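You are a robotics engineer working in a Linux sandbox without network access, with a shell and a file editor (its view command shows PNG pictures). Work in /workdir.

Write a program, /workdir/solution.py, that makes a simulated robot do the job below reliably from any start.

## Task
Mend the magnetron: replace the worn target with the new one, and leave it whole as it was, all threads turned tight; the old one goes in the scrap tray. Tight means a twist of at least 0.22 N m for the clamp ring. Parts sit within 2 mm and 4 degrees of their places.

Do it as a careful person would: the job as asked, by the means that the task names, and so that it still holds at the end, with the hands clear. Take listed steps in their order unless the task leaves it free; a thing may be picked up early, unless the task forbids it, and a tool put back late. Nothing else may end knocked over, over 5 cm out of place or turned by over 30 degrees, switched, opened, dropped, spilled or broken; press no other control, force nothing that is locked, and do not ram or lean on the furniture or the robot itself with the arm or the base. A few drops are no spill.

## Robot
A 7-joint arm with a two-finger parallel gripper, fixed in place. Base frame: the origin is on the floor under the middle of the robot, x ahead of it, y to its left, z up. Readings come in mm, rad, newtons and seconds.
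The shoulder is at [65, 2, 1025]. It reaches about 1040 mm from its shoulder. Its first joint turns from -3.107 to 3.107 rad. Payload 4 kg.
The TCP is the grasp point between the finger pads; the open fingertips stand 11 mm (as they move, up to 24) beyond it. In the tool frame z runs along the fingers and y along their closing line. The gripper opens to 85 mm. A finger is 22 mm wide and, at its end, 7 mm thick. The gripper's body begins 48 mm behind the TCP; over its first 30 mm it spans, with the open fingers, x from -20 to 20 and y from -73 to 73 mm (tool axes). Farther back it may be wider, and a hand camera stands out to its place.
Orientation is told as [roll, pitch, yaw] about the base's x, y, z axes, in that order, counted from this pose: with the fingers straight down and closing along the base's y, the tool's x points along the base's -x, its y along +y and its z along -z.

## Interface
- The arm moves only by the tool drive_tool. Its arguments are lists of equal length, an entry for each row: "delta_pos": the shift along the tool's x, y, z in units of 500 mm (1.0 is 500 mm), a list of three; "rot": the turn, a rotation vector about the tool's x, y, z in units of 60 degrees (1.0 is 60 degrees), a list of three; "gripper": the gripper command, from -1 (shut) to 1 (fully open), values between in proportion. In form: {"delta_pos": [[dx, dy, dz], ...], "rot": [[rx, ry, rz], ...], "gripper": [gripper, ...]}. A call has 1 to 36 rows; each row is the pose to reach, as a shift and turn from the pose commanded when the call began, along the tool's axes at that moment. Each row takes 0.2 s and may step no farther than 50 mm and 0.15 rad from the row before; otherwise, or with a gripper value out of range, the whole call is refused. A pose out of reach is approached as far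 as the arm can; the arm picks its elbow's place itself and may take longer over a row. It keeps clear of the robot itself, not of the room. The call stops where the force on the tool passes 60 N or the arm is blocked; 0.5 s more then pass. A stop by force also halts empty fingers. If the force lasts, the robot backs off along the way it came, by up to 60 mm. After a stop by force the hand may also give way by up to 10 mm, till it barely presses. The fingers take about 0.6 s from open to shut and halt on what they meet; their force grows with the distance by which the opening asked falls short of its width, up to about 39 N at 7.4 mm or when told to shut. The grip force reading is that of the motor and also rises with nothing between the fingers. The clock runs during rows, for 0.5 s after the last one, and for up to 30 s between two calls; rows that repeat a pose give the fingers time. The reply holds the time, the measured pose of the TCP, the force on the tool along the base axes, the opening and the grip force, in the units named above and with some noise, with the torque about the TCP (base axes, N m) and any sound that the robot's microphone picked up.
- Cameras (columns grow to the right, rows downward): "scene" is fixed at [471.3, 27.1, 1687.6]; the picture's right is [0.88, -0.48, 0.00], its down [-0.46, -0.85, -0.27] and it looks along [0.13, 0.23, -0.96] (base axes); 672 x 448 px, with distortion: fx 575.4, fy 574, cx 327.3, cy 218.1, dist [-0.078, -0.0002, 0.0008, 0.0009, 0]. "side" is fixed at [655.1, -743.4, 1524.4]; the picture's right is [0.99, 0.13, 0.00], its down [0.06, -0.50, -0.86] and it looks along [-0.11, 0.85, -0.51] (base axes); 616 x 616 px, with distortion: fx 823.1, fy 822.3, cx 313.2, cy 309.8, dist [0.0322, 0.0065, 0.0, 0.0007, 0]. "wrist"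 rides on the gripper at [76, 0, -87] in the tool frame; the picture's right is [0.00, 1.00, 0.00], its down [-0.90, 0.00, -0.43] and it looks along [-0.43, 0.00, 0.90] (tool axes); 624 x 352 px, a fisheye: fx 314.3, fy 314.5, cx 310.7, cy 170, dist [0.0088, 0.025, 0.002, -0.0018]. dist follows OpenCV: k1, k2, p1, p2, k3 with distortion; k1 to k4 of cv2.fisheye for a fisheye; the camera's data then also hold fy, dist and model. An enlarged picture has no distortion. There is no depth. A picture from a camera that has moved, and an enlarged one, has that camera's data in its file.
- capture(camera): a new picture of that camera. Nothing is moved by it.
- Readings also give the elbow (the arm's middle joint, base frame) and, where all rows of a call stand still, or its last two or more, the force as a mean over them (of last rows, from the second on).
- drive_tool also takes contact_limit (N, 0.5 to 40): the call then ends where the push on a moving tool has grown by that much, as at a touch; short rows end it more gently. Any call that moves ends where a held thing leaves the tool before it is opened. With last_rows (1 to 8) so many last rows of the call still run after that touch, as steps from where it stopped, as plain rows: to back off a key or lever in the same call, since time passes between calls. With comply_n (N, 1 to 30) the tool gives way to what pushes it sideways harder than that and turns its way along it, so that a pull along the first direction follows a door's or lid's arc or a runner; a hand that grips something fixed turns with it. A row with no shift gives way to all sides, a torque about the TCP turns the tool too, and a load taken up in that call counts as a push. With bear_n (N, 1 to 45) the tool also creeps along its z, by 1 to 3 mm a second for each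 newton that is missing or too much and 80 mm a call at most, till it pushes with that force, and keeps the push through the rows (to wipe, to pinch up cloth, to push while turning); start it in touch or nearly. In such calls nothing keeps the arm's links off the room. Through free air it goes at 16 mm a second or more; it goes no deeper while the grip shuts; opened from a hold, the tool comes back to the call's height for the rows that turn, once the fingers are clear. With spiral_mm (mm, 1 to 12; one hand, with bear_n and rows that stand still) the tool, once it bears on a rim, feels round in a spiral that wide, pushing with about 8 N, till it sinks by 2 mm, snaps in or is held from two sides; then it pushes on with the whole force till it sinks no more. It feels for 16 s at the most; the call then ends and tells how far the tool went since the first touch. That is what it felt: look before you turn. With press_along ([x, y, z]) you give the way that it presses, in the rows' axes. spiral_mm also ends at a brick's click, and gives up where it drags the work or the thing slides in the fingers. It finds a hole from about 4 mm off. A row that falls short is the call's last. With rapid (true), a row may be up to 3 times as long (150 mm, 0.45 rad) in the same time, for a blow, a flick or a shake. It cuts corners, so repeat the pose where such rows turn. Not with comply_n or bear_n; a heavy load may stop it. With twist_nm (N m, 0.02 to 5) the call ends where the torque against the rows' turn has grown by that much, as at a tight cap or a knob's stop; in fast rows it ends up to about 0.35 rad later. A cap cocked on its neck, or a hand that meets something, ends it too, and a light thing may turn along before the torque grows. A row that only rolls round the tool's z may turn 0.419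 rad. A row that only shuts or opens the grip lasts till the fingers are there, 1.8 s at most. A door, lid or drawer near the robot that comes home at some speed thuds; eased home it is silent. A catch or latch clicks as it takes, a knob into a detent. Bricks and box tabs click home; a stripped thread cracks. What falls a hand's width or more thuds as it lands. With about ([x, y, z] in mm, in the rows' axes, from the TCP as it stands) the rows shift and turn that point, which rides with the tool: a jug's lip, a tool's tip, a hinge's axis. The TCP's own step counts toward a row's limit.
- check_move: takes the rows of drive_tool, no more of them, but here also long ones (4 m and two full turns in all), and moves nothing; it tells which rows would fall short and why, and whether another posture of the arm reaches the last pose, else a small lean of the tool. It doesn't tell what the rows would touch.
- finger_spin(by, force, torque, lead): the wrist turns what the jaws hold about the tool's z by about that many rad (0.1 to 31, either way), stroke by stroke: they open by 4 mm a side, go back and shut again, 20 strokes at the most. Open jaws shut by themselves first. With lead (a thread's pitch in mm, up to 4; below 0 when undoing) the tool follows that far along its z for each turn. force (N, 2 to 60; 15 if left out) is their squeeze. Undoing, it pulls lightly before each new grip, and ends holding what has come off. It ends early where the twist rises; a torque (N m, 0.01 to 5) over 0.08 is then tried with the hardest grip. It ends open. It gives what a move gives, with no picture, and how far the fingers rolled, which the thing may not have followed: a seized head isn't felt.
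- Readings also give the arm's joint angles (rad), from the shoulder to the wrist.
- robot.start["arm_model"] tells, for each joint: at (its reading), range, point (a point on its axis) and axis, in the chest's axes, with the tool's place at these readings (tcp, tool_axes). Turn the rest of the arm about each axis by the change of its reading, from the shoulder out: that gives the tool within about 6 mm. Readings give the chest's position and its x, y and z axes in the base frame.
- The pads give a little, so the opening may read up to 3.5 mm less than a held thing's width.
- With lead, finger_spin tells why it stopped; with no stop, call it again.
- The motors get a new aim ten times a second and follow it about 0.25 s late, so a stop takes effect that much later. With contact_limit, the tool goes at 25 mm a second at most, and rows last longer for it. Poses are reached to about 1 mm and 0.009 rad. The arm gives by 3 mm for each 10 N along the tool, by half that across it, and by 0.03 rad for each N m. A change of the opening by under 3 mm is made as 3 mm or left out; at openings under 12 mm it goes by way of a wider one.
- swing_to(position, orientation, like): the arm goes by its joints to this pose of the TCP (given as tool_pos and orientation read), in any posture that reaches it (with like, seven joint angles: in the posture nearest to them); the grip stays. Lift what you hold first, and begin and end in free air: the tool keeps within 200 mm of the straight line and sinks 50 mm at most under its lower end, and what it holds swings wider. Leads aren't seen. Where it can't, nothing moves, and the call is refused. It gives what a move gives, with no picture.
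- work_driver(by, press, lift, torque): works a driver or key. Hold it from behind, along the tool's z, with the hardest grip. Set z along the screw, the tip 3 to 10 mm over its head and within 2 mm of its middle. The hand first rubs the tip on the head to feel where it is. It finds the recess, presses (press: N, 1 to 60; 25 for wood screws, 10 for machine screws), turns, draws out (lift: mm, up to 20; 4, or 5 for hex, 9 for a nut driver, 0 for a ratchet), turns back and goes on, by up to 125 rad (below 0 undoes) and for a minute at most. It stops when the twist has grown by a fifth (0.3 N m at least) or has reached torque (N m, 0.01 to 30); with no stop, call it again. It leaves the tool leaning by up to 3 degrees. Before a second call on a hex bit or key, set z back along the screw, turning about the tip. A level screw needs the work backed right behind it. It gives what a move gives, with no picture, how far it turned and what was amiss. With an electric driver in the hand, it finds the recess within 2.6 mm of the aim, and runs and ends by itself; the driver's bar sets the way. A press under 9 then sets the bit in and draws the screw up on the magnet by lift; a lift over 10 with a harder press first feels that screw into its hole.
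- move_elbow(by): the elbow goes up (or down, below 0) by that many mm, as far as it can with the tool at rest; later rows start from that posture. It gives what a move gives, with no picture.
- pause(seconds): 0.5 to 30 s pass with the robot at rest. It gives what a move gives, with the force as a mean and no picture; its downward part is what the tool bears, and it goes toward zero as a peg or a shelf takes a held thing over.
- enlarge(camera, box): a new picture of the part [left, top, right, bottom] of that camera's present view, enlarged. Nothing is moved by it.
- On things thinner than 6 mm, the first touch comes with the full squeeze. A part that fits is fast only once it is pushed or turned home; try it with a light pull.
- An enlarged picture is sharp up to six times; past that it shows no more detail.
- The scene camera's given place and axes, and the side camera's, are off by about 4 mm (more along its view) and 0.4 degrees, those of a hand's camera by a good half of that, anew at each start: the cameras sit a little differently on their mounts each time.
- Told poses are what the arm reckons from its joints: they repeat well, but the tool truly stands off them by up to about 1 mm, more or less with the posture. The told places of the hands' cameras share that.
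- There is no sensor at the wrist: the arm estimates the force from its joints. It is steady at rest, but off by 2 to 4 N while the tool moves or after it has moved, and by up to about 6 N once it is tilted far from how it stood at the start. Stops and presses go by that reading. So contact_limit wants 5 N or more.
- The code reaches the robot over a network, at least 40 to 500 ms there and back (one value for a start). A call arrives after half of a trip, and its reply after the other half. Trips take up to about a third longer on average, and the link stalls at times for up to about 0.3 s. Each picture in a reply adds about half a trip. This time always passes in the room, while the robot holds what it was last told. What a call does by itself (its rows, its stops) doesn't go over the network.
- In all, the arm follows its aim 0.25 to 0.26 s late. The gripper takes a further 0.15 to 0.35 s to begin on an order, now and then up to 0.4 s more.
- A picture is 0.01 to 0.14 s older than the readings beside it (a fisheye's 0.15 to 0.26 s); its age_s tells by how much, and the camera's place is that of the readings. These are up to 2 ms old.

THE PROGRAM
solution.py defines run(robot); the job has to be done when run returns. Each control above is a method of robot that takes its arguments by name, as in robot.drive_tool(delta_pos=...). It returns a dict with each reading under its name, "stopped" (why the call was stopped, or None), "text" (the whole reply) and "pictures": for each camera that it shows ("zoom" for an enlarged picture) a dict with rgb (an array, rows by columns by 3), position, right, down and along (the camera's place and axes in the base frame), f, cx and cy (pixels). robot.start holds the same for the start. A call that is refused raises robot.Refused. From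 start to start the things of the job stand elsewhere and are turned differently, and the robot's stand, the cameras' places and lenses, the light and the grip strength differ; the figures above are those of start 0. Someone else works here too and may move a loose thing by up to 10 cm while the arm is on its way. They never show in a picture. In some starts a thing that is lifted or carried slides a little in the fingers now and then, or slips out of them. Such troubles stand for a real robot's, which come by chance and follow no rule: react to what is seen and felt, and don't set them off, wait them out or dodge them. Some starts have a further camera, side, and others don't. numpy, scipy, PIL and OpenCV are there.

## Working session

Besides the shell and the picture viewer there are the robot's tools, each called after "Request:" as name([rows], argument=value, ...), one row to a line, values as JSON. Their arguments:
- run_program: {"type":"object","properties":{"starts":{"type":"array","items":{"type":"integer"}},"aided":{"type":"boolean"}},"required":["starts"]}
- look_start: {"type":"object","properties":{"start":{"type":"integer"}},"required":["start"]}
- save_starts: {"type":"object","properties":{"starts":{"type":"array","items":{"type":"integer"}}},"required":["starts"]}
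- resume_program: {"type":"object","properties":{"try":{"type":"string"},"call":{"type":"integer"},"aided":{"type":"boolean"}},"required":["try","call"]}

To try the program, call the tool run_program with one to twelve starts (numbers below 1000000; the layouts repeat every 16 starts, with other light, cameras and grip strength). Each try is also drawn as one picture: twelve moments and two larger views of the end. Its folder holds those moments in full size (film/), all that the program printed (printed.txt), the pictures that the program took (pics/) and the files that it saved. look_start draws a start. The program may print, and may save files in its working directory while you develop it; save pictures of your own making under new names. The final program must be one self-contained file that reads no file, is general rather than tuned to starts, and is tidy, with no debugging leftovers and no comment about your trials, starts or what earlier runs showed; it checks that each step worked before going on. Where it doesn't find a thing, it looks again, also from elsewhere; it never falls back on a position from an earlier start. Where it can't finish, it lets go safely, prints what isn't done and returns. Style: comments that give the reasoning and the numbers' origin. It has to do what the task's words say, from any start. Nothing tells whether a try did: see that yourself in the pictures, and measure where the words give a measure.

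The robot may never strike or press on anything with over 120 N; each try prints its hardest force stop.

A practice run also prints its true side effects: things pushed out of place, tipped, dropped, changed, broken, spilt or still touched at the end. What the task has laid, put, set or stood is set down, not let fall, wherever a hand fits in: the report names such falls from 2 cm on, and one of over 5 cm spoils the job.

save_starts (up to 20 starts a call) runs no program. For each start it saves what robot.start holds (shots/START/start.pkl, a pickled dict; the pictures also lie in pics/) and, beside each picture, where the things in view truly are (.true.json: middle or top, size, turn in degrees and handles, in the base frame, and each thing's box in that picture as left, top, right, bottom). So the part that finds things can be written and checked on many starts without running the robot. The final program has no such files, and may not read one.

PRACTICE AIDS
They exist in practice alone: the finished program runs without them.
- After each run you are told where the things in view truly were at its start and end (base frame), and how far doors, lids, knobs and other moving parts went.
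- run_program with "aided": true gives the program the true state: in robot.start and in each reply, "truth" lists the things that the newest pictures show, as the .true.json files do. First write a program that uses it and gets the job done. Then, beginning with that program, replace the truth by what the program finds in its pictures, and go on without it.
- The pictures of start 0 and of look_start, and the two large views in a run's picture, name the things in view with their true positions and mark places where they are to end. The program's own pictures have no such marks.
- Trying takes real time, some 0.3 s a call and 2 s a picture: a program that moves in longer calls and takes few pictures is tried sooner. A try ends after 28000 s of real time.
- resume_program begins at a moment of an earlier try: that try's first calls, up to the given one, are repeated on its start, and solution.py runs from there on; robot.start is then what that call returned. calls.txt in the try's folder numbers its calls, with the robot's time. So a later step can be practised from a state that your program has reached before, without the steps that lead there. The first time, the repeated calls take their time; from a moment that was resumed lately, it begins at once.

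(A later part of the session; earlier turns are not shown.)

```bash
cd /workdir && cat tmp/d10.py | head -40; echo ------; cat dev/ds.py | head -40; echo -----; head -20 dev/mkds.py
```

```text
import sys; sys.path.insert(0,'dev')
from ds import *
import collections
T=collections.defaultdict(list); t0=time.time()
for c in cases(sys.argv[1]):
    W,part,V=setup(c)
    if len(V)<2: continue
    if c['run'].endswith('023_start11') and c['n'] in (575,708): c['truth']['shield']=dict(centre=[303,261,767.5],tilt=180)
    best={}
    for x in c['cands'][:12]:
        r=W.lay_flat(part,*fit(part.solid,*x,V,0.9,known=W.known(part)),V); s=W.judge(part,*r,V); L=label(c,part,*r[:2])
        if s>best.get(L,(0,))[0]: best[L]=(round(s,2),c['n'],round(np.degrees(angle(r[1],UP))))
    for L,b in best.items(): T[part.name,L].append(b)
for k in sorted(T,key=str): print(k,len(T[k]),sorted(T[k],reverse=k[1]!='ok')[:6])
print(time.time()-t0)
------
import numpy as np, cv2, pickle, sys, glob, time
sys.path.insert(0,'/workdir/dev')
from rp import overlay, tile
for f in sorted(glob.glob('/workdir/src/[a-z]_*.py')): exec(compile(open(f).read(),f,'exec'))
np.set_printoptions(precision=2,suppress=True,linewidth=200)
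def cases(pat=''):
    for f in sorted(glob.glob('/workdir/tmp/ds/'+pat+'*.pkl')):
        for c in pickle.load(open(f,'rb')): yield c
PARTS=make_parts()
def setup(c):
    W=Workplace.__new__(Workplace); W.parts=PARTS; W.base=c['base']; W.held=None
    for p in W.parts: p.foot,p.axis=c['poses'][p.name]
    V=[]
    for v in c['views']:
        w=View(dict(rgb=cv2.imdecode(v['png'],1),position=v['eye'],right=v['axes'][0],down=v['axes'][1],along=v['axes'][2],f=v['f'][0],fy=v['f'][1],cx=v['middle'][0],cy=v['middle'][1]),v['wood']); w.hidden=cv2.imdecode(v['hid'],0); V.append(w)
    return W,next(p for p in W.parts if p.name==c['part']),V
def label(c,part,foot,axis):
    t=c['truth'].get(part.name)
    if not t: return None
    d=np.linalg.norm(foot+axis*part.solid.height/2-t['centre']); a=abs(np.degrees(angle(axis,UP))-t['tilt'])
    return 'ok' if d<3 and a<8 else 'near' if d<15 else 'far'
-----
"""mkds.py run... : dumps every pin_down (views, candidates, truth) to tmp/ds"""
import sys,os; sys.path.insert(0,'/workdir/dev')
from rp import *
for pat in sys.argv[1:]:
  for run in sorted(glob.glob('/workdir/runs/'+pat+'*')):
    out='/workdir/tmp/ds/'+os.path.basename(run)+'.pkl'
    if os.path.exists(out) or not os.path.exists(run+'/rec.pkl'): continue
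    D={}
    def patch(g):
        old=g['Workplace'].judge
        def judge(s,part,foot,axis,*a):
            views=a[-1]; key=s.arm.robot.n
            if key not in D:
                D[key]=dict(n=key,run=run,part=part.name,base=s.base.copy(),truth=dict(g['_TRUTH']),cands=[],poses={p.name:(p.foot,p.axis) for p in s.parts},
                  views=[dict(png=cv2.imencode('.png',v.rgb)[1],hid=cv2.imencode('.png',v.hidden)[1],eye=v.eye,axes=v.axes,f=v.f,middle=v.middle,wood=v.wood) for v in views])
            D[key]['cands'].append((foot,axis))
            return old(s,part,foot,axis,*a)
        g['Workplace'].judge=judge
    replay(run,patch=patch); pickle.dump(list(D.values()),open(out,'wb')); print(run,len(D))
```

```bash
cd /workdir && ls && wc -l src/* && cat src/b_fit.py
```

```text
build.sh
dev
pics
runs
shots
show.sh
solution.py
src
start0
sum.sh
tmp
tools.py
   35 src/a_head.py
  339 src/b_fit.py
   91 src/c_parts.py
  246 src/d_arm.py
  146 src/e_bench.py
  362 src/f_find.py
  467 src/g_job.py
 1686 total
# ---------------------------------------------------------------------------------------------
# Pictures, and fitting turned parts to their edges
# ---------------------------------------------------------------------------------------------

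def unit(v):
    v = np.asarray(v, float)
    return v / (np.linalg.norm(v, axis=-1, keepdims=True) + 1e-12)


def turn(rotvec):
    return Rotation.from_rotvec(rotvec).as_matrix()


def across(axis):
    """Two unit vectors square to the axis and to each other."""
    u = unit(np.cross(axis, [1, 0, 0] if abs(axis[0]) < 0.8 else [0, 1, 0]))
    return u, np.cross(axis, u)


def angle(a, b):
    return float(np.arccos(np.clip(unit(a) @ unit(b), -1, 1)))


def swing_between(a, b):
    """The rotation vector that takes one direction to another the short way."""
    return unit(np.cross(a, b)) * angle(a, b)


def sample(image, uv):
    uv = uv.astype(np.float32)
    return cv2.remap(image, uv[..., 0], uv[..., 1], cv2.INTER_LINEAR, borderMode=cv2.BORDER_REPLICATE)


# Colours are told by their tint, (log red/green, log blue/green), against that of the bench's wood in the same
# camera. That leaves out both the brightness and the camera's colour cast.
WOOD = np.array([0.18, -0.30])      # the wood's tint with no cast, till it has been measured


def tint(rgb):
    log = np.log(rgb.astype(np.float32) + 4)
    return np.stack([log[..., 0] - log[..., 1], log[..., 2] - log[..., 1]], -1)


def looks_like(materials, rgb, wood):
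    red, blue = np.moveaxis(tint(rgb) - wood, -1, 0)
    # A strong colour shows in dimmer light than a pale one.
    dim, lit, glare = rgb.max(-1) > 22, rgb.max(-1) > 40, rgb[..., :2].min(-1) > 215
    tests = {"wood": lit & ~glare & (abs(red + 0.5 * blue) < 0.075) & (red - blue > -0.13) & (red - blue < 0.24),
             "red": dim & (red > 0.35) & (blue > np.minimum(0.02, 0.45 - 0.6 * red)),
             "orange": lit & (red > 0.2) & (blue < 0.0),
             "yellow": (lit | dim & (blue < -0.6)) & (red < 0.3) & (blue + 0.5 * red < -0.2),
             "grey": lit & (red < -0.04) & (blue > 0.08),
             "dark": rgb.max(-1) < 90,
             "glare": glare}
    return np.any([tests[name] for name in materials.split()], 0)


class View:
    """A picture with the place and lens of its camera."""

    def __init__(self, picture, wood=WOOD):
        self.rgb = np.ascontiguousarray(picture["rgb"], np.uint8)
        self.eye = np.array(picture["position"], float)
        self.axes = Rotation.from_matrix([picture["right"], picture["down"], picture["along"]]).as_matrix()
        self.f = np.array([picture["f"], picture.get("fy", picture["f"])], float)
        self.middle = np.array([picture["cx"], picture["cy"]], float)
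        self.dist = picture.get("dist")
        self.fisheye = picture.get("model") == "fisheye"
        self.size = np.array(self.rgb.shape[1::-1])
        self.hidden = np.zeros(self.rgb.shape[:2], np.uint8)      # where the hand is in the way
        self.lab = cv2.cvtColor(cv2.GaussianBlur(self.rgb.astype(np.float32) / 255, (0, 0), 1), cv2.COLOR_RGB2Lab)
        self.wood = wood

    def project(self, points):
        q = (np.asarray(points, float) - self.eye) @ self.axes.T
        k = self.dist
        if self.fisheye:
            r = np.hypot(q[..., 0], q[..., 1]) + 1e-9
            t = np.minimum(np.arctan2(r, q[..., 2]), 1.4)
            xy = q[..., :2] * (t * (1 + k[0] * t**2 + k[1] * t**4 + k[2] * t**6 + k[3] * t**8) / r)[..., None]
        else:
            xy = q[..., :2] / np.maximum(q[..., 2:], 1.0)
            if k is not None:
                x, y = xy[..., 0], xy[..., 1]
                r2 = np.minimum(x * x + y * y, 1.5)       # far outside the picture the polynomial folds back
                g = 1 + k[0] * r2 + k[1] * r2**2 + k[4] * r2**3
                xy = np.stack([x * g + 2 * k[2] * x * y + k[3] * (r2 + 2 * x * x),
                               y * g + 2 * k[3] * x * y + k[2] * (r2 + 2 * y * y)], -1)
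        return xy * self.f + self.middle

    def sees(self, uv, masked=0):
        inside = np.all((uv > 2) & (uv < self.size - 3), -1)
        col, row = np.moveaxis(np.clip(uv, 0, self.size - 1).astype(int), -1, 0)
        return inside & ((self.hidden | masked)[row, col] == 0)

    def scale(self, point):
        """Pixels for each mm at that point."""
        return self.f[0] / max((point - self.eye) @ self.axes[2], 20.0)

    def colours(self, points, masked=0):
        """The colours that a table of points shows, and which of the points are in view."""
        uv = self.project(points)
        return sample(cv2.blur(self.rgb, (3, 3)), uv), self.sees(uv, masked)

    def outline(self, points, mask):
        """Marks the hull of these points, as far as they lie before the camera."""
        ahead = points[(points - self.eye) @ self.axes[2] > 15]
        if len(ahead) > 2:
            cv2.fillConvexPoly(mask, cv2.convexHull(np.clip(self.project(ahead), -9999, 9999).astype(np.int32)), 1)


class Solid:
    """A turned part: its half section as (radius, height) corners, from the foot round the outside."""
    GRID = 0.1

    def __init__(self, section, marks=(), faint=()):
        self.section = np.array(section, float)
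        self.radius, self.height = self.section.max(0)
        self.circles = np.array([c for c in list(section) + list(marks) if c[0] > 0 and c not in faint], float)
        widest = self.section[self.section[:, 0] > self.radius - 0.6, 1]
        self.belt = widest.min(), widest.max()      # the heights between which it is widest
        nxt = np.roll(self.section, -1, 0)
        upright = (abs(self.section[:, 0] - nxt[:, 0]) < 0.35) & (nxt[:, 1] > self.section[:, 1] + 2) & (nxt[:, 0] > 0)
        self.walls = np.column_stack([self.section[upright], nxt[upright, 1]])
        self.skin = np.concatenate([a + (b - a) * np.linspace(0, 1, int(np.hypot(*(b - a)) / 3) + 2)[1:, None]
                                    for a, b in zip(self.section, nxt) if a[0] + b[0] > 0])
        mask = np.zeros((int(self.height / self.GRID) + 21, int(self.radius / self.GRID) + 11), np.uint8)
        cv2.fillPoly(mask, [np.round(self.section / self.GRID + [0, 10]).astype(np.int32)], 1)
        self.mask = cv2.erode(mask, np.ones((3, 3), np.uint8)) > 0      # so that no edge hides itself

    def surface(self, axis, count=36):
        """Points all over the part, from its foot."""
        u, v = across(axis)
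        t = np.linspace(0, 2 * np.pi, count, endpoint=False)[:, None, None]
        return (self.skin[:, :1] * (np.cos(t) * u + np.sin(t) * v) + self.skin[:, 1:] * axis).reshape(-1, 3)

    def wall_points(self, axis):
        """The two rims of each outer wall; their hulls make up the outline."""
        u, v = across(axis)
        t = np.linspace(0, 2 * np.pi, 24, endpoint=False)[:, None]
        return [np.concatenate([r * (np.cos(t) * u + np.sin(t) * v) + z * axis for z in (low, high)])
                for r, low, high in self.walls]

    def lowest(self, axis):
        """Height of the lowest point over the foot."""
        return (self.section @ [-np.hypot(*axis[:2]), axis[2]]).min()

    def contains(self, offsets, axis):
        z = offsets @ axis
        r = np.sqrt(np.maximum(np.einsum("...i,...i", offsets, offsets) - z * z, 0))
        rows = np.clip(z / self.GRID + 10.5, 0, self.mask.shape[0] - 1).astype(int)
        return self.mask[rows, np.minimum(r / self.GRID + 0.5, self.mask.shape[1] - 1).astype(int)]

    def in_sight(self, offsets, axis, eye):
        """Which points (from the foot, like the eye) the part itself doesn't hide."""
        far = np.hypot(2 * self.radius, self.height)
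        steps = np.concatenate([[0.3, 0.6, 1.0], np.arange(1.5, far, 1.5)])
        rays = offsets[:, None] + unit(eye - offsets)[:, None] * steps[:, None]
        return ~self.contains(rays, axis).any(1)

    def edges(self, axis, eye, spacing):
        """Points on the creases and outlines that the eye sees, with their tangents."""
        u, v = across(axis)
        points, tangents = [], []
        for r, z in self.circles:
            t = np.linspace(0, 2 * np.pi, max(10, int(2 * np.pi * r / spacing)), endpoint=False)[:, None]
            points.append(r * (np.cos(t) * u + np.sin(t) * v) + z * axis)
            tangents.append(np.cos(t) * v - np.sin(t) * u)
        out, bearing = np.hypot(eye @ u, eye @ v), np.arctan2(eye @ v, eye @ u)
        for r, low, high in self.walls[self.walls[:, 0] < out]:
            z = np.arange(low + spacing / 2, high, spacing)[:, None]
            for t in bearing + np.array([-1, 1]) * np.arccos(r / out):
                points.append(r * (np.cos(t) * u + np.sin(t) * v) + z * axis)
                tangents.append(axis + 0 * z)
        points, tangents = np.concatenate(points), np.concatenate(tangents)
        keep = self.in_sight(points, axis, eye)
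        return points[keep], tangents[keep]


def picture_normals(view, points, tangents):
    uv = view.project(points)
    along = unit(view.project(points + 0.1 * tangents) - uv)
    return uv, along[:, ::-1] * [1, -1]


def edge_misfit(view, points, tangents, sigma):
    """Looks for the picture's edges within about sigma mm of a model's. Gives for each model point the way in
    space that moves it across its edge, how far along that the edge lies, and how sure that is."""
    px = view.scale(points.mean(0))
    sigma = max(sigma * px, 0.7)
    uv, normals = picture_normals(view, points, tangents)
    s = np.arange(-np.ceil(2.5 * sigma + 1.5), np.ceil(2.5 * sigma + 1.5) + 0.1, 0.5)
    line = uv[:, None] + normals[:, None] * s[:, None]
    strips = [sample(view.lab, line + k * normals[:, None, ::-1] * [1, -1]) for k in (-2, 0, 2)]
    colour = sum(strips) / 3
    slope = np.linalg.norm(colour[:, 2:] - colour[:, :-2], axis=-1)
    # An edge that crosses the model's line rather than following it changes the colour sideways, too.
    slope -= 0.25 * np.linalg.norm(strips[2] - strips[0], axis=-1)[:, 1:-1]
    left, mid, right = slope[:, :-2], slope[:, 1:-1], slope[:, 2:]
    at = np.clip(s[2:-2] + 0.25 * (left - right) / np.minimum(left - 2 * mid + right, -1e-6), s[0], s[-1])
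    # Grain makes slopes of up to about 0.4 Lab units a pixel; from 2 on an edge is beyond doubt.
    weight = np.clip((mid - 0.4) / 1.6, 0, 1) * ((mid >= left) & (mid > right)) * np.exp(-0.5 * (at / sigma) ** 2)
    best = np.arange(len(uv)), weight.argmax(1)
    ways = np.stack([((view.project(points + 0.1 * e) - uv) * normals).sum(1) for e in np.eye(3)], 1) / (0.1 * px)
    return ways, at[best] / px, weight[best]


def edges_in_view(view, solid, foot, axis, known=()):
    """The edge points that the view shows, their tangents, and what each is worth as proof of the part."""
    points, tangents = solid.edges(axis, view.eye - foot, 1.5)
    points = foot + points
    uv = view.project(points)
    keep = view.sees(uv)
    for other, its_foot, its_axis in known:
        keep &= other.in_sight(points - its_foot, its_axis, view.eye - its_foot)
    # Seen edge on, all circles of a face fall on one line, which must count only once.
    worth = 1 / np.exp(-0.5 * (cdist(uv, uv) / view.scale(foot)) ** 2).sum(1)
    # What is hidden is left out of the count, but a few edges prove little.
    return points[keep], tangents[keep], worth[keep] / max(worth[keep].sum(), 0.6 * worth.sum())


NARROWING = (2.5, 1.5, 0.9, 0.5, 0.3)       # mm: a fit draws on ever nearer edges


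def fit(solid, foot, axis, views, slack=1.5, hold=np.zeros((6, 6)), known=()):
    """Moves a part's pose till its edges lie on those in the views; gives foot, axis and the share of edges found.

    slack is how far off the first guess may be. hold ties shift and turn to that guess, in units of what one edge
    point weighs. known are the poses of other parts, which may hide this one. The arm stands up to a mm off its
    told pose, so each view may shift a little to its side; up or down, the part's distance takes that up."""
    foot, axis = np.array(foot, float), unit(axis)
    hold = np.pad(hold, (0, len(views))) + np.diag([1e-3] * 3 + [1.0] * 3 + [8.0] * len(views))
    moved, shares = np.zeros(len(hold)), [0.0]
    for sigma in (s for s in NARROWING if s <= slack):
        seen = [edges_in_view(view, solid, foot, axis, known) for view in views]
        if min(len(points) for points, *_ in seen) < 20:
            return foot, axis, 0.0
        for _ in range(4):
            pivot = foot + axis * solid.height / 2
            normal, pull, shares = hold.copy(), -hold @ moved, []
            for view, (points, tangents, worth), own in zip(views, seen, np.eye(len(views))):
                ways, misfit, weight = edge_misfit(view, points + view.axes[0] * (own @ moved[6:]), tangents, sigma)
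                rows = np.hstack([ways, np.cross(points - pivot, ways), np.outer(ways @ view.axes[0], own)])
                normal += rows.T @ (rows * weight[:, None])
                pull += rows.T @ (weight * misfit)
                shares.append(weight @ worth)
            step = np.linalg.solve(normal, pull)
            moved += step
            rot = turn(step[3:6])
            foot, axis = pivot + step[:3] + rot @ (foot - pivot), rot @ axis
            seen = [(pivot + step[:3] + (points - pivot) @ rot.T, tangents @ rot.T, worth)
                    for points, tangents, worth in seen]
            if max(np.abs(step).max(), 20 * np.abs(step[3:6]).max()) < 0.05 * sigma:
                break
    return foot, axis, float(np.mean(shares) + min(shares)) / 2


def fit_mount(solid, feet, shots):
    """From views all round a standing solid, each with the tool's axes, and where its foot seems to be in each: where
    it stands, and by what shift and turn (tool frame) the camera sits off its told place. Rolling the hand between
    the views tells the two apart."""
    told = [(view.eye, view.axes) for view, _ in shots]
    prior = np.diag([1 / 2.0**2] * 3 + [1 / 0.004**2] * 3 + [1e-3] * 2)      # the mount's stated tolerance
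    foot, error = np.mean(feet, 0), np.zeros(8)
    error[:3] = np.mean([tool.T @ (foot - seeming) for (_, tool), seeming in zip(shots, feet)], 0)
    for sigma in np.repeat(NARROWING + (0.2,), 3):
        normal, pull = prior.copy(), -prior @ error
        for (view, tool), (eye, axes) in zip(shots, told):
            view.eye, view.axes = eye + tool @ error[:3], axes @ turn(tool @ error[3:6]).T
            points, tangents, _ = edges_in_view(view, solid, foot + [*error[6:], 0], UP)
            ways, misfit, weight = edge_misfit(view, points, tangents, sigma)
            rows = np.hstack([-ways @ tool, -np.cross(points - view.eye, ways) @ tool, ways[:, :2]])
            normal += rows.T @ (rows * weight[:, None])
            pull += rows.T @ (weight * misfit)
        error += np.linalg.solve(normal, pull)
    return foot + [*error[6:], 0], error[:3], error[3:6]


def directions(most, step):
    """Axes about a step apart that lean by up to so much."""
    return [np.array([np.sin(lean) * np.cos(t), np.sin(lean) * np.sin(t), np.cos(lean)])
            for lean in np.linspace(0, most, int(round(most / step)) + 1)
            for t in np.linspace(0, 2 * np.pi, max(1, int(round(2 * np.pi * np.sin(lean) / step))), endpoint=False)]


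def edge_maps(view, point, known):
    """The picture's edges near a point at one pixel a mm, in eight directions, without those of known parts."""
    shrink = 1 / view.scale(point)
    lab = cv2.GaussianBlur(cv2.resize(view.lab, None, fx=shrink, fy=shrink, interpolation=cv2.INTER_AREA), (0, 0), 0.6)
    dx, dy = cv2.Sobel(lab, cv2.CV_32F, 1, 0) / 8, cv2.Sobel(lab, cv2.CV_32F, 0, 1) / 8
    mute = cv2.dilate(cv2.resize(view.hidden, lab.shape[1::-1], interpolation=cv2.INTER_NEAREST), None)
    maps = []
    for t in np.arange(8) * np.pi / 8:
        c, s = np.float32(np.cos(t)), np.float32(np.sin(t))
        slope = np.linalg.norm(c * dx + s * dy, axis=-1) - np.linalg.norm(c * dy - s * dx, axis=-1)
        maps.append(np.clip((slope - 0.5) / 2.5, 0, 1) * (mute == 0))
    for solid, foot, axis in known:
        points, tangents = solid.edges(axis, view.eye - foot, 1.0)
        uv, normals = picture_normals(view, foot + points, tangents)
        for (u, v), k in zip(np.round((uv + 0.5) * shrink - 0.5).astype(int), direction_bins(normals)):
            for near in (k - 1, k, k + 1):
                cv2.circle(maps[near % 8], (int(u), int(v)), 1, 0, -1)
    # Less what lies all round: print and clutter have edges everywhere, and would match anything.
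    return [np.pad(cv2.GaussianBlur(m, (0, 0), 0.9) - 0.7 * cv2.blur(m, (13, 13)), 200) for m in maps], shrink


def direction_bins(normals):
    return np.round(np.arctan2(normals[:, 1], normals[:, 0]) / (np.pi / 8)).astype(int) % 8


def search(solid, views, trials, known=(), count=5):
    """The likeliest few poses, roughly. trials are pairs of an axis and the feet to try with it, all near by."""
    maps = [edge_maps(view, trials[0][1].mean(0), known) for view in views]
    ranked = []
    for axis, feet in trials:
        foot, middle, score = feet.mean(0), axis * solid.height / 2, 0
        for view, (strength, shrink) in zip(views, maps):
            # Over a short way a part's outline hardly changes, so one template slides over all the places.
            points, tangents = solid.edges(axis, view.eye - foot, 3.0)
            uv, normals = picture_normals(view, foot + points, tangents)
            steps = np.clip(np.round((uv - view.project(foot + middle)) * shrink), -99, 99).astype(int)
            places = np.round((view.project(feet + middle) + 0.5) * shrink - 0.5).astype(int) + 200
            places = np.clip(places, 100, np.array(strength[0].shape[::-1]) - 101)
            (left, top), (right, bottom) = places.min(0), places.max(0) + 1
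            total = np.zeros((bottom - top, right - left), np.float32)
            for (du, dv), k in zip(steps, direction_bins(normals)):
                total += strength[k][top + dv:bottom + dv, left + du:right + du]
            score = score + total[places[:, 1] - top, places[:, 0] - left] / np.sqrt(len(steps) + 1)
        for _ in range(2):
            best = score.argmax()
            ranked.append((score[best], feet[best], axis))
            score[np.linalg.norm(feet - feet[best], axis=1) < 20] = -np.inf
    poses = []
    for _, foot, axis in sorted(ranked, key=lambda entry: -entry[0]):
        if len(poses) < count and all(angle(axis, a) > 0.35 or np.linalg.norm(foot - f) > 10 for f, a in poses):
            poses.append((foot, axis))
    return poses
```

```bash
cd /workdir && cat src/a_head.py src/c_parts.py
```

```text
"""Replaces the worn target of a sputter magnetron.

The dust cover, the shield and the clamp ring come off and are stood on free bench, the worn target goes in the
scrap tray, and all goes back over the new target. Every part is a turned one, so one method finds each of them in
any pose: its edges are fitted to the hand camera's pictures. Every step is a loop of look, grip, carry and set
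down that ends only when a look shows the part where it belongs; that also deals with slips and moved things.

Lengths are in mm, angles in rad, forces in N. A part's pose is its foot (the middle of its lowest face as it
sits in the magnetron) and its axis.
"""
import contextlib
import itertools

import cv2
import numpy as np
from scipy import ndimage
from scipy.spatial.distance import cdist
from scipy.spatial.transform import Rotation

UP = np.array([0.0, 0.0, 1.0])
BENCH = 740.0       # nominal height of the bench; a touch on the magnetron gives the true one


class Trouble(Exception):
    """A step went wrong in a way that a new look and a new go may put right."""


class Slipped(Trouble):
    """What the fingers held has left them."""


class Stuck(Exception):
    """The job can't go on."""


# ---------------------------------------------------------------------------------------------
# The parts and the hand; sizes as measured in enlarged side views
# ---------------------------------------------------------------------------------------------

class Part:
    """A loose part, and what is known of its whereabouts."""

    def __init__(self, name, solid, seat, play, width, tips, topples, colours, own, faces):
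        self.name, self.solid = name, solid
        self.seat = seat            # height of its foot over the bench when it is fitted
        self.play = play            # how far over that it may rest before it is pressed or screwed home
        self.width = width          # across the wall that is gripped
        self.tips = tips            # how far down the fingertips may go, over the foot
        self.topples = topples      # let go at less tilt than this, it falls back on its foot
        self.colours = colours      # what most of it looks like
        self.own = own              # and what tells it from its surroundings
        self.faces = faces          # flat faces that tell its ends apart: height, radii, and colours
        self.foot = self.axis = None
        self.put = False            # the hand has set it down, rather than lost it
        self.fast = False           # it has been pressed or screwed home

    @property
    def pose(self):
        return self.solid, self.foot, self.axis

    @property
    def middle(self):
        return self.foot + self.axis * self.solid.height / 2


def make_parts():
    """Cover, shield, ring, worn and new target. Chamfers of half a mm are faint: they make no edge of their own."""
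    cover = Solid([(0, 0), (17.4, 0), (18.6, 1.2), (18.6, 5), (24.6, 5), (25, 5.4), (25, 7.5), (24.5, 8), (10, 8),
                   (10, 22.5), (8.5, 24), (0, 24)], faint=[(18.6, 1.2), (25, 5.4), (24.5, 8), (10, 8)])
    shield = Solid([(25.4, 0), (28.5, 0), (28.5, 54.4), (28.15, 54.85), (19.3, 55), (19.3, 53), (25.4, 53)],
                   faint=[(28.5, 54.4), (19.3, 53), (25.4, 53)])
    ring = Solid([(20.3, 0), (24, 0), (24, 22.3), (23.8, 22.7), (17.3, 22.8), (16, 21.5), (16, 20), (20.3, 20)],
                 faint=[(24, 22.3), (16, 21.5), (20.3, 20)])
    under = [(0, 0), (4, 0), (5, 1), (5, 6), (19, 6)]
    worn = Solid(under + [(19, 14), (0, 14)], marks=[(19, 11), (15.3, 14), (5, 14)], faint=[(5, 1)])
    new = Solid(under + [(19, 13.5), (18.65, 14), (0, 14)], marks=[(19, 11)], faint=[(5, 1), (19, 13.5)])
    # The tips stop 2.5 mm over the cover's flange, and 1.5 mm over the post, which is wider than the target on it.
    # The toppling angles are those at which the middle of the mass stands over the rim.
    copper = (6, 7, 18, "orange glare")
    return [Part("dust cover", cover, 90, 4.5, 20, 10.5, 1.43, "red", "red", []),
            Part("shield", shield, 40, 5.5, 57, 27, 0.75, "grey wood glare dark", "grey glare",
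                 [(55, 20, 28, "grey glare")]),
            Part("clamp ring", ring, 64, 5.5, 48, 3.5, 1.08, "yellow orange glare wood dark", "yellow",
                 [(22.8, 17.5, 23.5, "yellow glare")]),
            Part("worn target", worn, 70, 2, 38, 7.5, 1.38, "yellow orange glare grey dark", "yellow orange",
                 [(14, 6, 14.5, "dark grey"), copper]),
            Part("new target", new, 70, 2, 38, 7.5, 1.38, "yellow orange glare dark", "yellow orange",
                 [(14, 0, 18, "yellow glare"), copper])]


# Flange, collar, insulator and threaded post with its bore. They stand on a square plate.
BODY = Solid([(0, 0), (46.2, 0), (46.2, 21.6), (45.9, 22.1), (28.8, 22.2), (28.8, 39.8), (25, 40), (25, 50.3),
              (23.6, 52.1), (19.8, 52.1), (20.1, 74.5), (19.5, 76), (6.25, 76), (5.2, 75), (5.2, 68), (0, 68)],
             faint=[(46.2, 0), (46.2, 21.6), (25, 50.3), (20.1, 74.5), (5.2, 75), (5.2, 68)])
PLATE_HALF, PLATE_TOP = 61, 13      # with the heads of its screws
# All of it with the shield and the cover on.
WHOLE = Solid([(0, 0), (46.2, 0), (46.2, 21.6), (45.9, 22.1), (28.8, 22.2), (28.8, 39.8), (28.5, 40), (28.5, 94.4),
               (28.15, 94.85), (25, 95), (25, 97.5), (24.5, 98), (10, 98), (10, 112.5), (8.5, 114), (0, 114)],
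              faint=[(46.2, 0), (46.2, 21.6), (28.5, 40), (28.5, 94.4), (24.5, 98), (10, 98)])
TRAY_HALF, TRAY_FLOOR, TRAY_RIM = np.array([55.0, 42.5]), 4, 20


def fingertip(gap):
    """How far the tips stand beyond the TCP: they swing on links of 57.5 mm, from 11 mm when open to 24 when shut."""
    return np.sqrt(57.5**2 - (gap / 2 - 5.5) ** 2) - 33


def hand_boxes(gap):
    """Lattices of points in the tool frame: pad, back and links of each finger, then body, wrist and camera."""
    tip, half = fingertip(gap), gap / 2
    boxes = []
    for side in (1, -1):
        boxes += [((-11, 11), (side * half, side * (half + 7)), (tip - 37.5, tip), 4),
                  ((-9, 9), (side * (half + 7), side * (half + 14)), (tip - 37.5, tip - 6.5), 7),
                  ((-20, 20), (side * half, side * (half + 31)), (-60, tip - 35), 12)]
    boxes += [((-20, 20), (-73, 73), (-100, -48), 15), ((-55, 40), (-40, 40), (-130, -80), 20),
              ((-45, 45), (-45, 45), (-310, -130), 30), ((40, 98), (-18, 18), (-120, -78), 15),
              ((45, 80), (-47, 47), (-180, -125), 24)]
    return [np.array(list(itertools.product(*[np.linspace(a, b, int(abs(b - a) / step) + 2) for a, b in spans])))
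            for *spans, step in boxes]


def hand_points(gap):
    return np.concatenate(hand_boxes(gap))
```

```bash
cd /workdir && cat src/d_arm.py src/e_bench.py
```

```text
# ---------------------------------------------------------------------------------------------
# The arm and the cameras
# ---------------------------------------------------------------------------------------------

DOWN = np.diag([-1.0, 1.0, -1.0])       # the tool's axes (columns) at zero roll, pitch and yaw
REACH = 715                             # of the wrist from the shoulder: 735 with a straight elbow
WRIST = 310                             # from the TCP back to the wrist's middle


def sweep(start, end, step, laps=0):
    """Poses from one to the other: the tool's z swings the short way, and it rolls with so many laps added."""
    (pos, axes), (end_pos, end_axes) = start, end
    swing = swing_between(axes[:, 2], end_axes[:, 2])
    rest = (turn(swing) @ axes).T @ end_axes
    roll = np.arctan2(rest[1, 0], rest[0, 0]) + 2 * np.pi * laps
    count = int(max(np.linalg.norm(end_pos - pos) / step, np.hypot(np.linalg.norm(swing), roll) / 0.14)) + 1
    return [(pos + (end_pos - pos) * f, turn(swing * f) @ axes @ turn([0, 0, roll * f]))
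            for f in np.arange(1, count + 1) / count]


class Arm:
    """Moves the tool in the base frame. Rows count from the pose last commanded, so that is kept as the aim."""

    def __init__(self, robot):
        self.robot, self.readings = robot, robot.start
        self.aim = self.pos, self.axes
        self.opening = min(self.gap, 85)
        self.held_width = None      # of the thing in the fingers
        self.heard = ""
        model, chest = robot.start["arm_model"], np.array(robot.start["chest axes"])
        self.pivots = robot.start["chest position"] + np.array(model["point"]) @ chest
        self.joint_axes = unit(np.array(model["axis"]) @ chest)
        self.home = np.array(model["at"]), self.pos, self.axes
        self.limits = np.array(model["range"])
        self.shoulder = np.array([*self.pivots[0, :2], self.pivots[1, 2]])

    pos = property(lambda self: np.array(self.readings["tool_pos"], float))
    axes = property(lambda self: Rotation.from_euler("xyz", self.readings["orientation"]).as_matrix() @ DOWN)
    joints = property(lambda self: np.array(self.readings["joint angles"], float))
    force = property(lambda self: np.array(self.readings["force"], float))
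    gap = property(lambda self: self.readings["finger_gap"])

    def bearing(self, point):
        return np.arctan2(*(point[:2] - self.shoulder[:2])[::-1])

    def last_joint(self, pos, yaw):
        """Its reading with the fingers down and the elbow up: zero where the camera is on the far side."""
        return (yaw - self.bearing(pos)) % (2 * np.pi) - np.pi

    def reaches(self, pos, axes):
        return np.linalg.norm(pos - WRIST * axes[:, 2] - self.shoulder) < REACH

    def within_reach(self, pos, axes=DOWN):
        """The place nearest to that one, at its height, that the tool reaches."""
        pos = np.array(pos, float)
        while not self.reaches(pos, axes) and np.linalg.norm((self.shoulder - pos)[:2]) > 250:
            pos[:2] += 10 * unit((self.shoulder - pos)[:2])
        return pos

    def kinematics(self, joints):
        """The TCP, the tool's axes, the Jacobian and the elbow."""
        at, tcp, tool = self.home
        rot, shift, pivots, axes = np.eye(3), np.zeros(3), [], []
        for pivot, axis, step in zip(self.pivots, self.joint_axes, turn(self.joint_axes * (joints - at)[:, None])):
            pivots.append(rot @ pivot + shift)
            axes.append(rot @ axis)
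            rot, shift = rot @ step, shift + rot @ (pivot - step @ pivot)
        tcp = rot @ tcp + shift
        return tcp, rot @ tool, np.hstack([np.cross(axes, tcp - pivots) / WRIST, axes]).T, pivots[3]

    def can_follow(self, poses, clearance):
        """Whether the joints stay off their ends and the forearm clear of things. The arm moves its joints as little
        as it can; driven against the end of one, it would swing its elbow far down, towards the bench."""
        joints = self.joints
        low = np.minimum(self.limits[:, 0] + 0.2, joints - 0.05)
        high = np.maximum(self.limits[:, 1] - 0.2, joints + 0.05)
        girth = 55 * np.array(directions(np.pi, 0.8))
        lowest = min(self.readings["elbow"][2] - 20, self.shoulder[2] + 80)
        for pos, axes in poses:
            for _ in range(3):
                tcp, tool, jacobian, elbow = self.kinematics(joints)
                miss = np.concatenate([(pos - tcp) / WRIST, Rotation.from_matrix(axes @ tool.T).as_rotvec()])
                joints += jacobian.T @ np.linalg.solve(jacobian @ jacobian.T + 1e-4 * np.eye(6), miss)
            forearm = np.linspace(pos - WRIST * axes[:, 2], elbow, 6)[1:, None] + girth
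            if np.abs(miss).max() > 0.01 or np.any(joints < low) or np.any(joints > high) or elbow[2] < lowest \
                    or clearance.lack(forearm) > 0:
                return False
        return True

    def take(self, reply):
        """Notes a reply. Fingers that have shut by twice what the pads give hold nothing any more."""
        self.readings = reply
        self.heard += str(reply.get("heard", ""))
        if "commanded pose is now the measured" in reply["text"] or "out of reach" in reply["text"]:
            self.aim = self.pos, self.axes
        if self.held_width and (self.gap < self.held_width - 7 or "left the tool" in reply["text"]):
            self.held_width = None
            raise Slipped("it slipped out of the fingers")
        return reply["stopped"]

    def drive(self, poses, **options):
        """One call, in the interface's units of 500 mm and 60 degrees; gives why it stopped, if it did."""
        pos, axes = self.aim
        reply = self.robot.drive_tool(
            delta_pos=[(axes.T @ (p - pos) / 500).tolist() for p, _ in poses],
            rot=[(Rotation.from_matrix(axes.T @ r).as_rotvec() / (np.pi / 3)).tolist() for _, r in poses],
            gripper=[self.opening / 42.5 - 1] * len(poses), **options)
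        self.readings, self.aim = reply, poses[-1]
        if "on the row's line" in reply["text"]:        # a touch leaves the commanded pose part way along
            got, asked = (np.concatenate([p - pos, 100 * Rotation.from_matrix(r @ axes.T).as_rotvec()])
                          for p, r in ((self.pos, self.axes), self.aim))
            got = asked * (got @ asked) / (asked @ asked + 1e-9)
            self.aim = pos + got[:3], turn(got[3:] / 100) @ axes
        elif reply["stopped"]:
            self.aim = self.pos, self.axes
        return self.take(reply)

    def follow(self, poses, **options):
        """Twenty rows turn by less than half a turn, so their rotation vectors don't wrap."""
        for first in range(0, len(poses), 20):
            stopped = self.drive(poses[first:first + 20], **options)
            if stopped:
                return stopped
        return None

    def move(self, poses):
        """Through free air; the last pose is repeated, so that the arm is at rest for the next picture."""
        stopped = self.follow(poses + poses[-1:])
        miss = np.linalg.norm(self.pos - poses[-1][0])
        if miss > 2.5 and abs(self.force[2]) < 6:       # more than friction explains: the aim is out of step
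            self.aim = self.pos, self.aim[1]
        if stopped or miss > 8:
            raise Trouble(f"the arm didn't get there ({stopped or 'it fell short'})")

    def line(self, pos, axes=None, step=8):
        self.move(sweep(self.aim, (np.array(pos, float), self.aim[1] if axes is None else axes), step))

    def settle(self, pos, axes):
        """Friction leaves the tool up to a mm off its aim. Taking out all of that at once would overshoot."""
        self.line(pos, axes)
        for _ in range(3):
            miss, twist = self.pos - pos, Rotation.from_matrix(self.axes @ axes.T).as_rotvec()
            if np.abs(miss).max() < 0.45 and np.abs(twist).max() < 0.008:
                break
            self.aim = pos + 0.7 * miss, turn(0.7 * twist) @ axes
            self.line(pos, axes)

    def feel(self, pos, force=7, step=4):
        """Goes straight on till it touches something; says whether it did. The arm gives and lags, so a touch shows
        only if the way leads some 10 mm farther. The force reading jumps by some newtons as the arm moves, so it
        counts only if a second go gets no farther."""
        axes, touch = self.aim[1], None
        while self.follow(sweep(self.aim, (pos, axes), step if touch is None else 2), contact_limit=force):
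            if touch is not None and np.linalg.norm(self.pos - touch) < 1:
                return True
            touch = self.pos
        return False

    def bear(self, force, rows, **options):
        """Pushes straight down with that force, and eases off again. The arm has given by 0.3 to 0.7 mm a newton."""
        self.drive([self.aim] * rows, bear_n=force, press_along=(self.aim[1].T @ -UP).tolist(), **options)
        height = self.pos[2]
        for _ in range(12):
            if self.force[2] < 2.5 or self.pos[2] > height + 1.5:
                break
            self.strain(np.clip(0.35 * self.force[2], 1.5, 9))
        self.aim = self.pos, self.aim[1]

    def strain(self, up):
        """Moves the aim up, or down, though the tool may be held where it is; gives by how much it stays behind."""
        self.follow(sweep(self.aim, (self.aim[0] + UP * up, self.aim[1]), 3))
        return self.aim[0][2] - self.pos[2]

    def roll(self, by, step=0.18, advance=0.0, **options):
        """Turns the tool about its z, and moves it along that. Rolled faster, the arm swings its elbow to keep up."""
        pos, axes = self.aim
        count = int(abs(by) / step) + 1
        poses = [(pos + axes[:, 2] * advance * f, axes @ turn([0, 0, by * f])) for f in np.arange(1, count + 1) / count]
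        rows = min(int(2.8 / step), 36)
        return any(self.drive(poses[first:first + rows], **options) for first in range(0, count, rows))

    def fingers(self, gap):
        self.held_width, self.opening = None, min(gap, 85)
        self.drive([self.aim])

    def grip(self, width):
        """Shuts the fingers with their full force. The pads give by up to 3.5 mm."""
        self.fingers(0)
        if not width - 4.5 < self.gap < width + 3:
            raise Trouble(f"the fingers shut to {self.gap:.0f} mm, not to {width:.0f}")
        self.held_width = width

    def swing(self, pos, yaw):
        """To a pose with the fingers down and the elbow up."""
        like = [float(self.bearing(pos)), 0.3, 0.0, 1.5, 0.0, 1.3, float(self.last_joint(pos, yaw))]
        self.take(self.robot.swing_to(position=pos.tolist(), orientation=[0.0, 0.0, float(yaw)], like=like))
        self.aim = pos, turn(UP * yaw) @ DOWN

    def raise_elbow(self):
        """The third joint is at zero where the elbow is highest."""
        if abs(self.joints[2]) > 0.6:
            self.take(self.robot.move_elbow(by=400))


class Cameras:
    """Gives views with the hand camera's true mount, and with the robot itself masked out."""

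    def __init__(self, robot, arm):
        self.robot, self.arm = robot, arm
        self.lens = View(robot.start["pictures"]["wrist"])      # as a camera in the tool's frame
        self.lens.eye, self.lens.axes = arm.axes.T @ (self.lens.eye - arm.pos), self.lens.axes @ arm.axes
        self.shift, self.twist = np.zeros(3), np.zeros(3)       # how the hand camera sits off its told place
        self.scene_eye, along = (np.array(robot.start["pictures"]["scene"][key]) for key in ("position", "along"))
        self.scene_aim = self.scene_eye + along * (BENCH - self.scene_eye[2]) / along[2]       # on the bench
        self.scene_shift = np.zeros(3)
        self.wood = {"wrist": WOOD, "scene": WOOD}

    def from_hand(self, picture):
        view, pos, axes = View(picture, self.wood["wrist"]), self.arm.pos, self.arm.axes
        view.eye, view.axes = view.eye + axes @ self.shift, view.axes @ turn(axes @ self.twist).T
        for box in hand_boxes(self.arm.gap)[:7]:
            view.outline(pos + box @ axes.T, view.hidden)
        return view

    def wide(self):
        return self.from_hand(self.robot.capture(camera="wrist")["pictures"]["wrist"])

    def close(self, point, radius):
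        """So many mm round a point, enlarged; by six at the most, which is as far as the picture stays sharp."""
        point = self.arm.axes.T @ (point - self.arm.pos)
        half = np.clip(radius * self.lens.f[0] / np.linalg.norm(point - self.lens.eye),
                       self.lens.size[0] / 12, self.lens.size[1] / 2).astype(int)
        middle = np.clip(self.lens.project(point), half, self.lens.size - half).astype(int)
        box = [*(middle - half).tolist(), *(middle + half).tolist()]
        return self.from_hand(self.robot.enlarge(camera="wrist", box=box)["pictures"]["zoom"])

    def scene(self):
        """The arm is masked out as three capsules: upper arm, forearm and hand."""
        view, arm = View(self.robot.capture(camera="scene")["pictures"]["scene"], self.wood["scene"]), self.arm
        view.eye = view.eye + self.scene_shift
        chain = [arm.shoulder, np.array(arm.readings["elbow"]), arm.pos - WRIST * arm.axes[:, 2], arm.pos + 50 * UP]
        for ends, radius in zip(zip(chain, chain[1:]), (75, 70, 100)):
            view.outline(np.concatenate([end + radius * np.array(directions(np.pi, 0.5)) for end in ends]), view.hidden)
        return view


# ---------------------------------------------------------------------------------------------
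# A map of the bench round the magnetron
# ---------------------------------------------------------------------------------------------

CELL = 2.0


def plan_grid(middle, half):
    steps = np.arange(-half, half + 1, CELL)
    return np.stack(np.broadcast_arrays(middle[0] + steps[:, None], middle[1] + steps, middle[2]), -1)


def disc(radius):
    steps = np.arange(-int(radius / CELL), int(radius / CELL) + 1) * CELL
    return (np.hypot(steps[:, None], steps) <= radius).astype(np.uint8)


def blobs(weight, radius):
    """High where a round patch of that radius weighs more than what lies about it."""
    inner, outer = (cv2.filter2D(weight.astype(np.float32), -1, d / d.sum()) for d in (disc(radius), disc(2 * radius)))
    return (inner - outer) / 0.75


def peaks(score, least, apart):
    top = (score == ndimage.maximum_filter(score, int(apart / CELL))) & (score > least)
    return sorted(zip(*np.nonzero(top)), key=lambda cell: -score[cell])


def beyond_box(offsets, half, yaw):
    """How far points lie outside a rectangle about the origin (below zero: inside)."""
    return (np.abs(offsets[..., :2] @ turn(UP * yaw)[:2, :2]) - half).max(-1)


class Bench:
    """Where there is bare wood, where the tray is, and how high things may stand."""
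    HALF = 460      # as far round the magnetron as the arm could get at anything

    def __init__(self, base, robot_at):
        self.base = base        # the foot of the magnetron's axis
        self.robot_at = robot_at
        self.grid = plan_grid(base, self.HALF)
        self.out = np.linalg.norm(self.grid - base, axis=-1)
        self.wood, self.seen = np.zeros((2, *self.out.shape), bool)
        self.plate = self.out < PLATE_HALF * 2**0.5
        self.tray = None        # middle of its floor, and yaw
        self.tray_signs = np.zeros(self.out.shape, np.float32)      # 1 where orange was last seen, -1 where wood

    def move_to(self, base):
        """The magnetron's place has been measured better."""
        self.base, self.grid[..., 2] = base, base[2]
        self.out = np.linalg.norm(self.grid - base, axis=-1)

    def cells(self, points):
        index = np.round((points[..., :2] - self.grid[0, 0, :2]) / CELL).astype(int)
        return tuple(np.moveaxis(np.clip(index, 0, len(self.grid) - 1), -1, 0))

    def shown(self, view, height, known):
        """The colours of the cells at that height, and which the view shows at all: not behind a known part, and
        not at so flat an angle that low things would hide much."""
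        points = self.grid + UP * height
        behind = np.zeros_like(view.hidden)
        for solid, foot, axis in known:
            for wall in solid.wall_points(axis):
                view.outline(foot + wall, behind)
        rgb, seen = view.colours(points, cv2.dilate(behind, None))
        return rgb, seen & (unit(view.eye - points)[..., 2] > 0.55)

    def update(self, views, known):
        """Whatever stands on the bench hides some wood behind it, so one view that shows wood is enough."""
        shown = [(*self.shown(view, 0, known), view.wood) for view in views]
        wood = np.any([seen & looks_like("wood", rgb, its_wood) for rgb, seen, its_wood in shown], 0)
        seen = np.any([seen for _, seen, _ in shown], 0)
        self.wood, self.seen = np.where(seen, wood, self.wood), self.seen | seen
        self.find_tray(views, known)

    def fill_in(self, view, known):
        """A coarse view is still good for the places that no other has shown."""
        rgb, seen = self.shown(view, 0, known)
        self.wood |= seen & ~self.seen & looks_like("wood", rgb, view.wood)

    def find_plate(self):
        """The square under the magnetron is turned so that it covers the least wood."""
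        near = self.out < 100
        squares = [beyond_box(self.grid[near] - self.base, PLATE_HALF, yaw) < 0
                   for yaw in np.radians(np.arange(0, 90, 2))]
        self.plate[near] = min(squares, key=lambda square: self.wood[near][square].sum())

    def find_tray(self, views, known):
        """The place of a tray-sized rectangle that holds the most orange and the least wood, at the rim's height."""
        evidence = np.zeros(self.wood.shape, np.float32)
        for view in views:
            rgb, seen = self.shown(view, TRAY_RIM - 4, known)
            evidence += seen * (looks_like("orange", rgb, view.wood) - 1.0 * looks_like("wood", rgb, view.wood))
        self.tray_signs[evidence != 0] = np.sign(evidence[evidence != 0])
        area, patch = 4 * TRAY_HALF.prod() / CELL**2, plan_grid(np.zeros(3), 72)
        best, self.tray = 0.3 * area, None      # its label and what lies in it aren't orange
        for yaw in np.radians(np.arange(0, 180, 5)):
            inside = beyond_box(patch, TRAY_HALF, yaw) < 0
            score = cv2.filter2D(self.tray_signs, -1, inside * np.float32(area / inside.sum()))
            if score.max() > best:
                best = score.max()
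                self.tray = self.grid[np.unravel_index(score.argmax(), score.shape)] + UP * TRAY_FLOOR, yaw

    def beyond_tray(self, points):
        if self.tray is None:
            return np.full(points.shape[:-1], np.inf)
        return beyond_box(points - self.tray[0], TRAY_HALF, self.tray[1])

    def heights(self, known, lifted=None):
        """Of the known things from their shapes. Anything else that isn't wood may be a leaflet, whose face rises
        by 2.2 mm for each mm from its edge, up to 270 mm. lifted is the pose of a part that is left out."""
        tray = self.beyond_tray(self.grid)
        height = np.where(tray < 0, np.where(tray < -6, TRAY_FLOOR, TRAY_RIM), self.plate * float(PLATE_TOP))
        explained = self.wood | self.plate | (tray < 0)
        for pose in known + ([lifted] if lifted else []):
            solid, foot, axis = pose
            top = np.zeros_like(height)
            points = foot + solid.surface(axis, 90)
            np.maximum.at(top, self.cells(points), points[:, 2] - self.base[2])
            top = cv2.morphologyEx(top, cv2.MORPH_CLOSE, disc(3))
            explained |= cv2.dilate(ndimage.binary_fill_holes(top > 0).astype(np.uint8), disc(3)) > 0
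            if pose is not lifted:
                height = np.maximum(height, top)
        # Specks of brown on a leaflet or on the floor aren't joined to the bench.
        patches = ndimage.label(cv2.morphologyEx(explained.astype(np.uint8), cv2.MORPH_OPEN, disc(4)))[0]
        explained = patches == patches[self.cells(self.base)]
        # Before the bench's front edge, which is its nearest, there is only air.
        rim = cv2.convexHull(self.grid[explained][:, :2].astype(np.float32))[:, 0] - self.robot_at
        side = np.roll(rim, -1, 0) - rim
        nearest = rim + side * np.clip(-(rim * side).sum(1) / (side * side).sum(1), 0, 1)[:, None]
        front = min(nearest, key=np.linalg.norm)
        off = (self.grid[..., :2] - self.robot_at - front) @ unit(front) < 0
        unknown = np.minimum(2.2 * CELL * (ndimage.distance_transform_edt(~explained) - 0.5), 270)
        return self.base[2] + np.where(off, -100, np.maximum(height, unknown))


class Clearance:
    """Tells by how much points would have to rise to pass over all that is on the bench, a margin to its side."""

    def __init__(self, bench, heights, margin):
        self.bench, self.heights = bench, cv2.dilate(heights, disc(margin))

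    def lack(self, points):
        return (self.heights[self.bench.cells(points)] - points[..., 2]).max()
```

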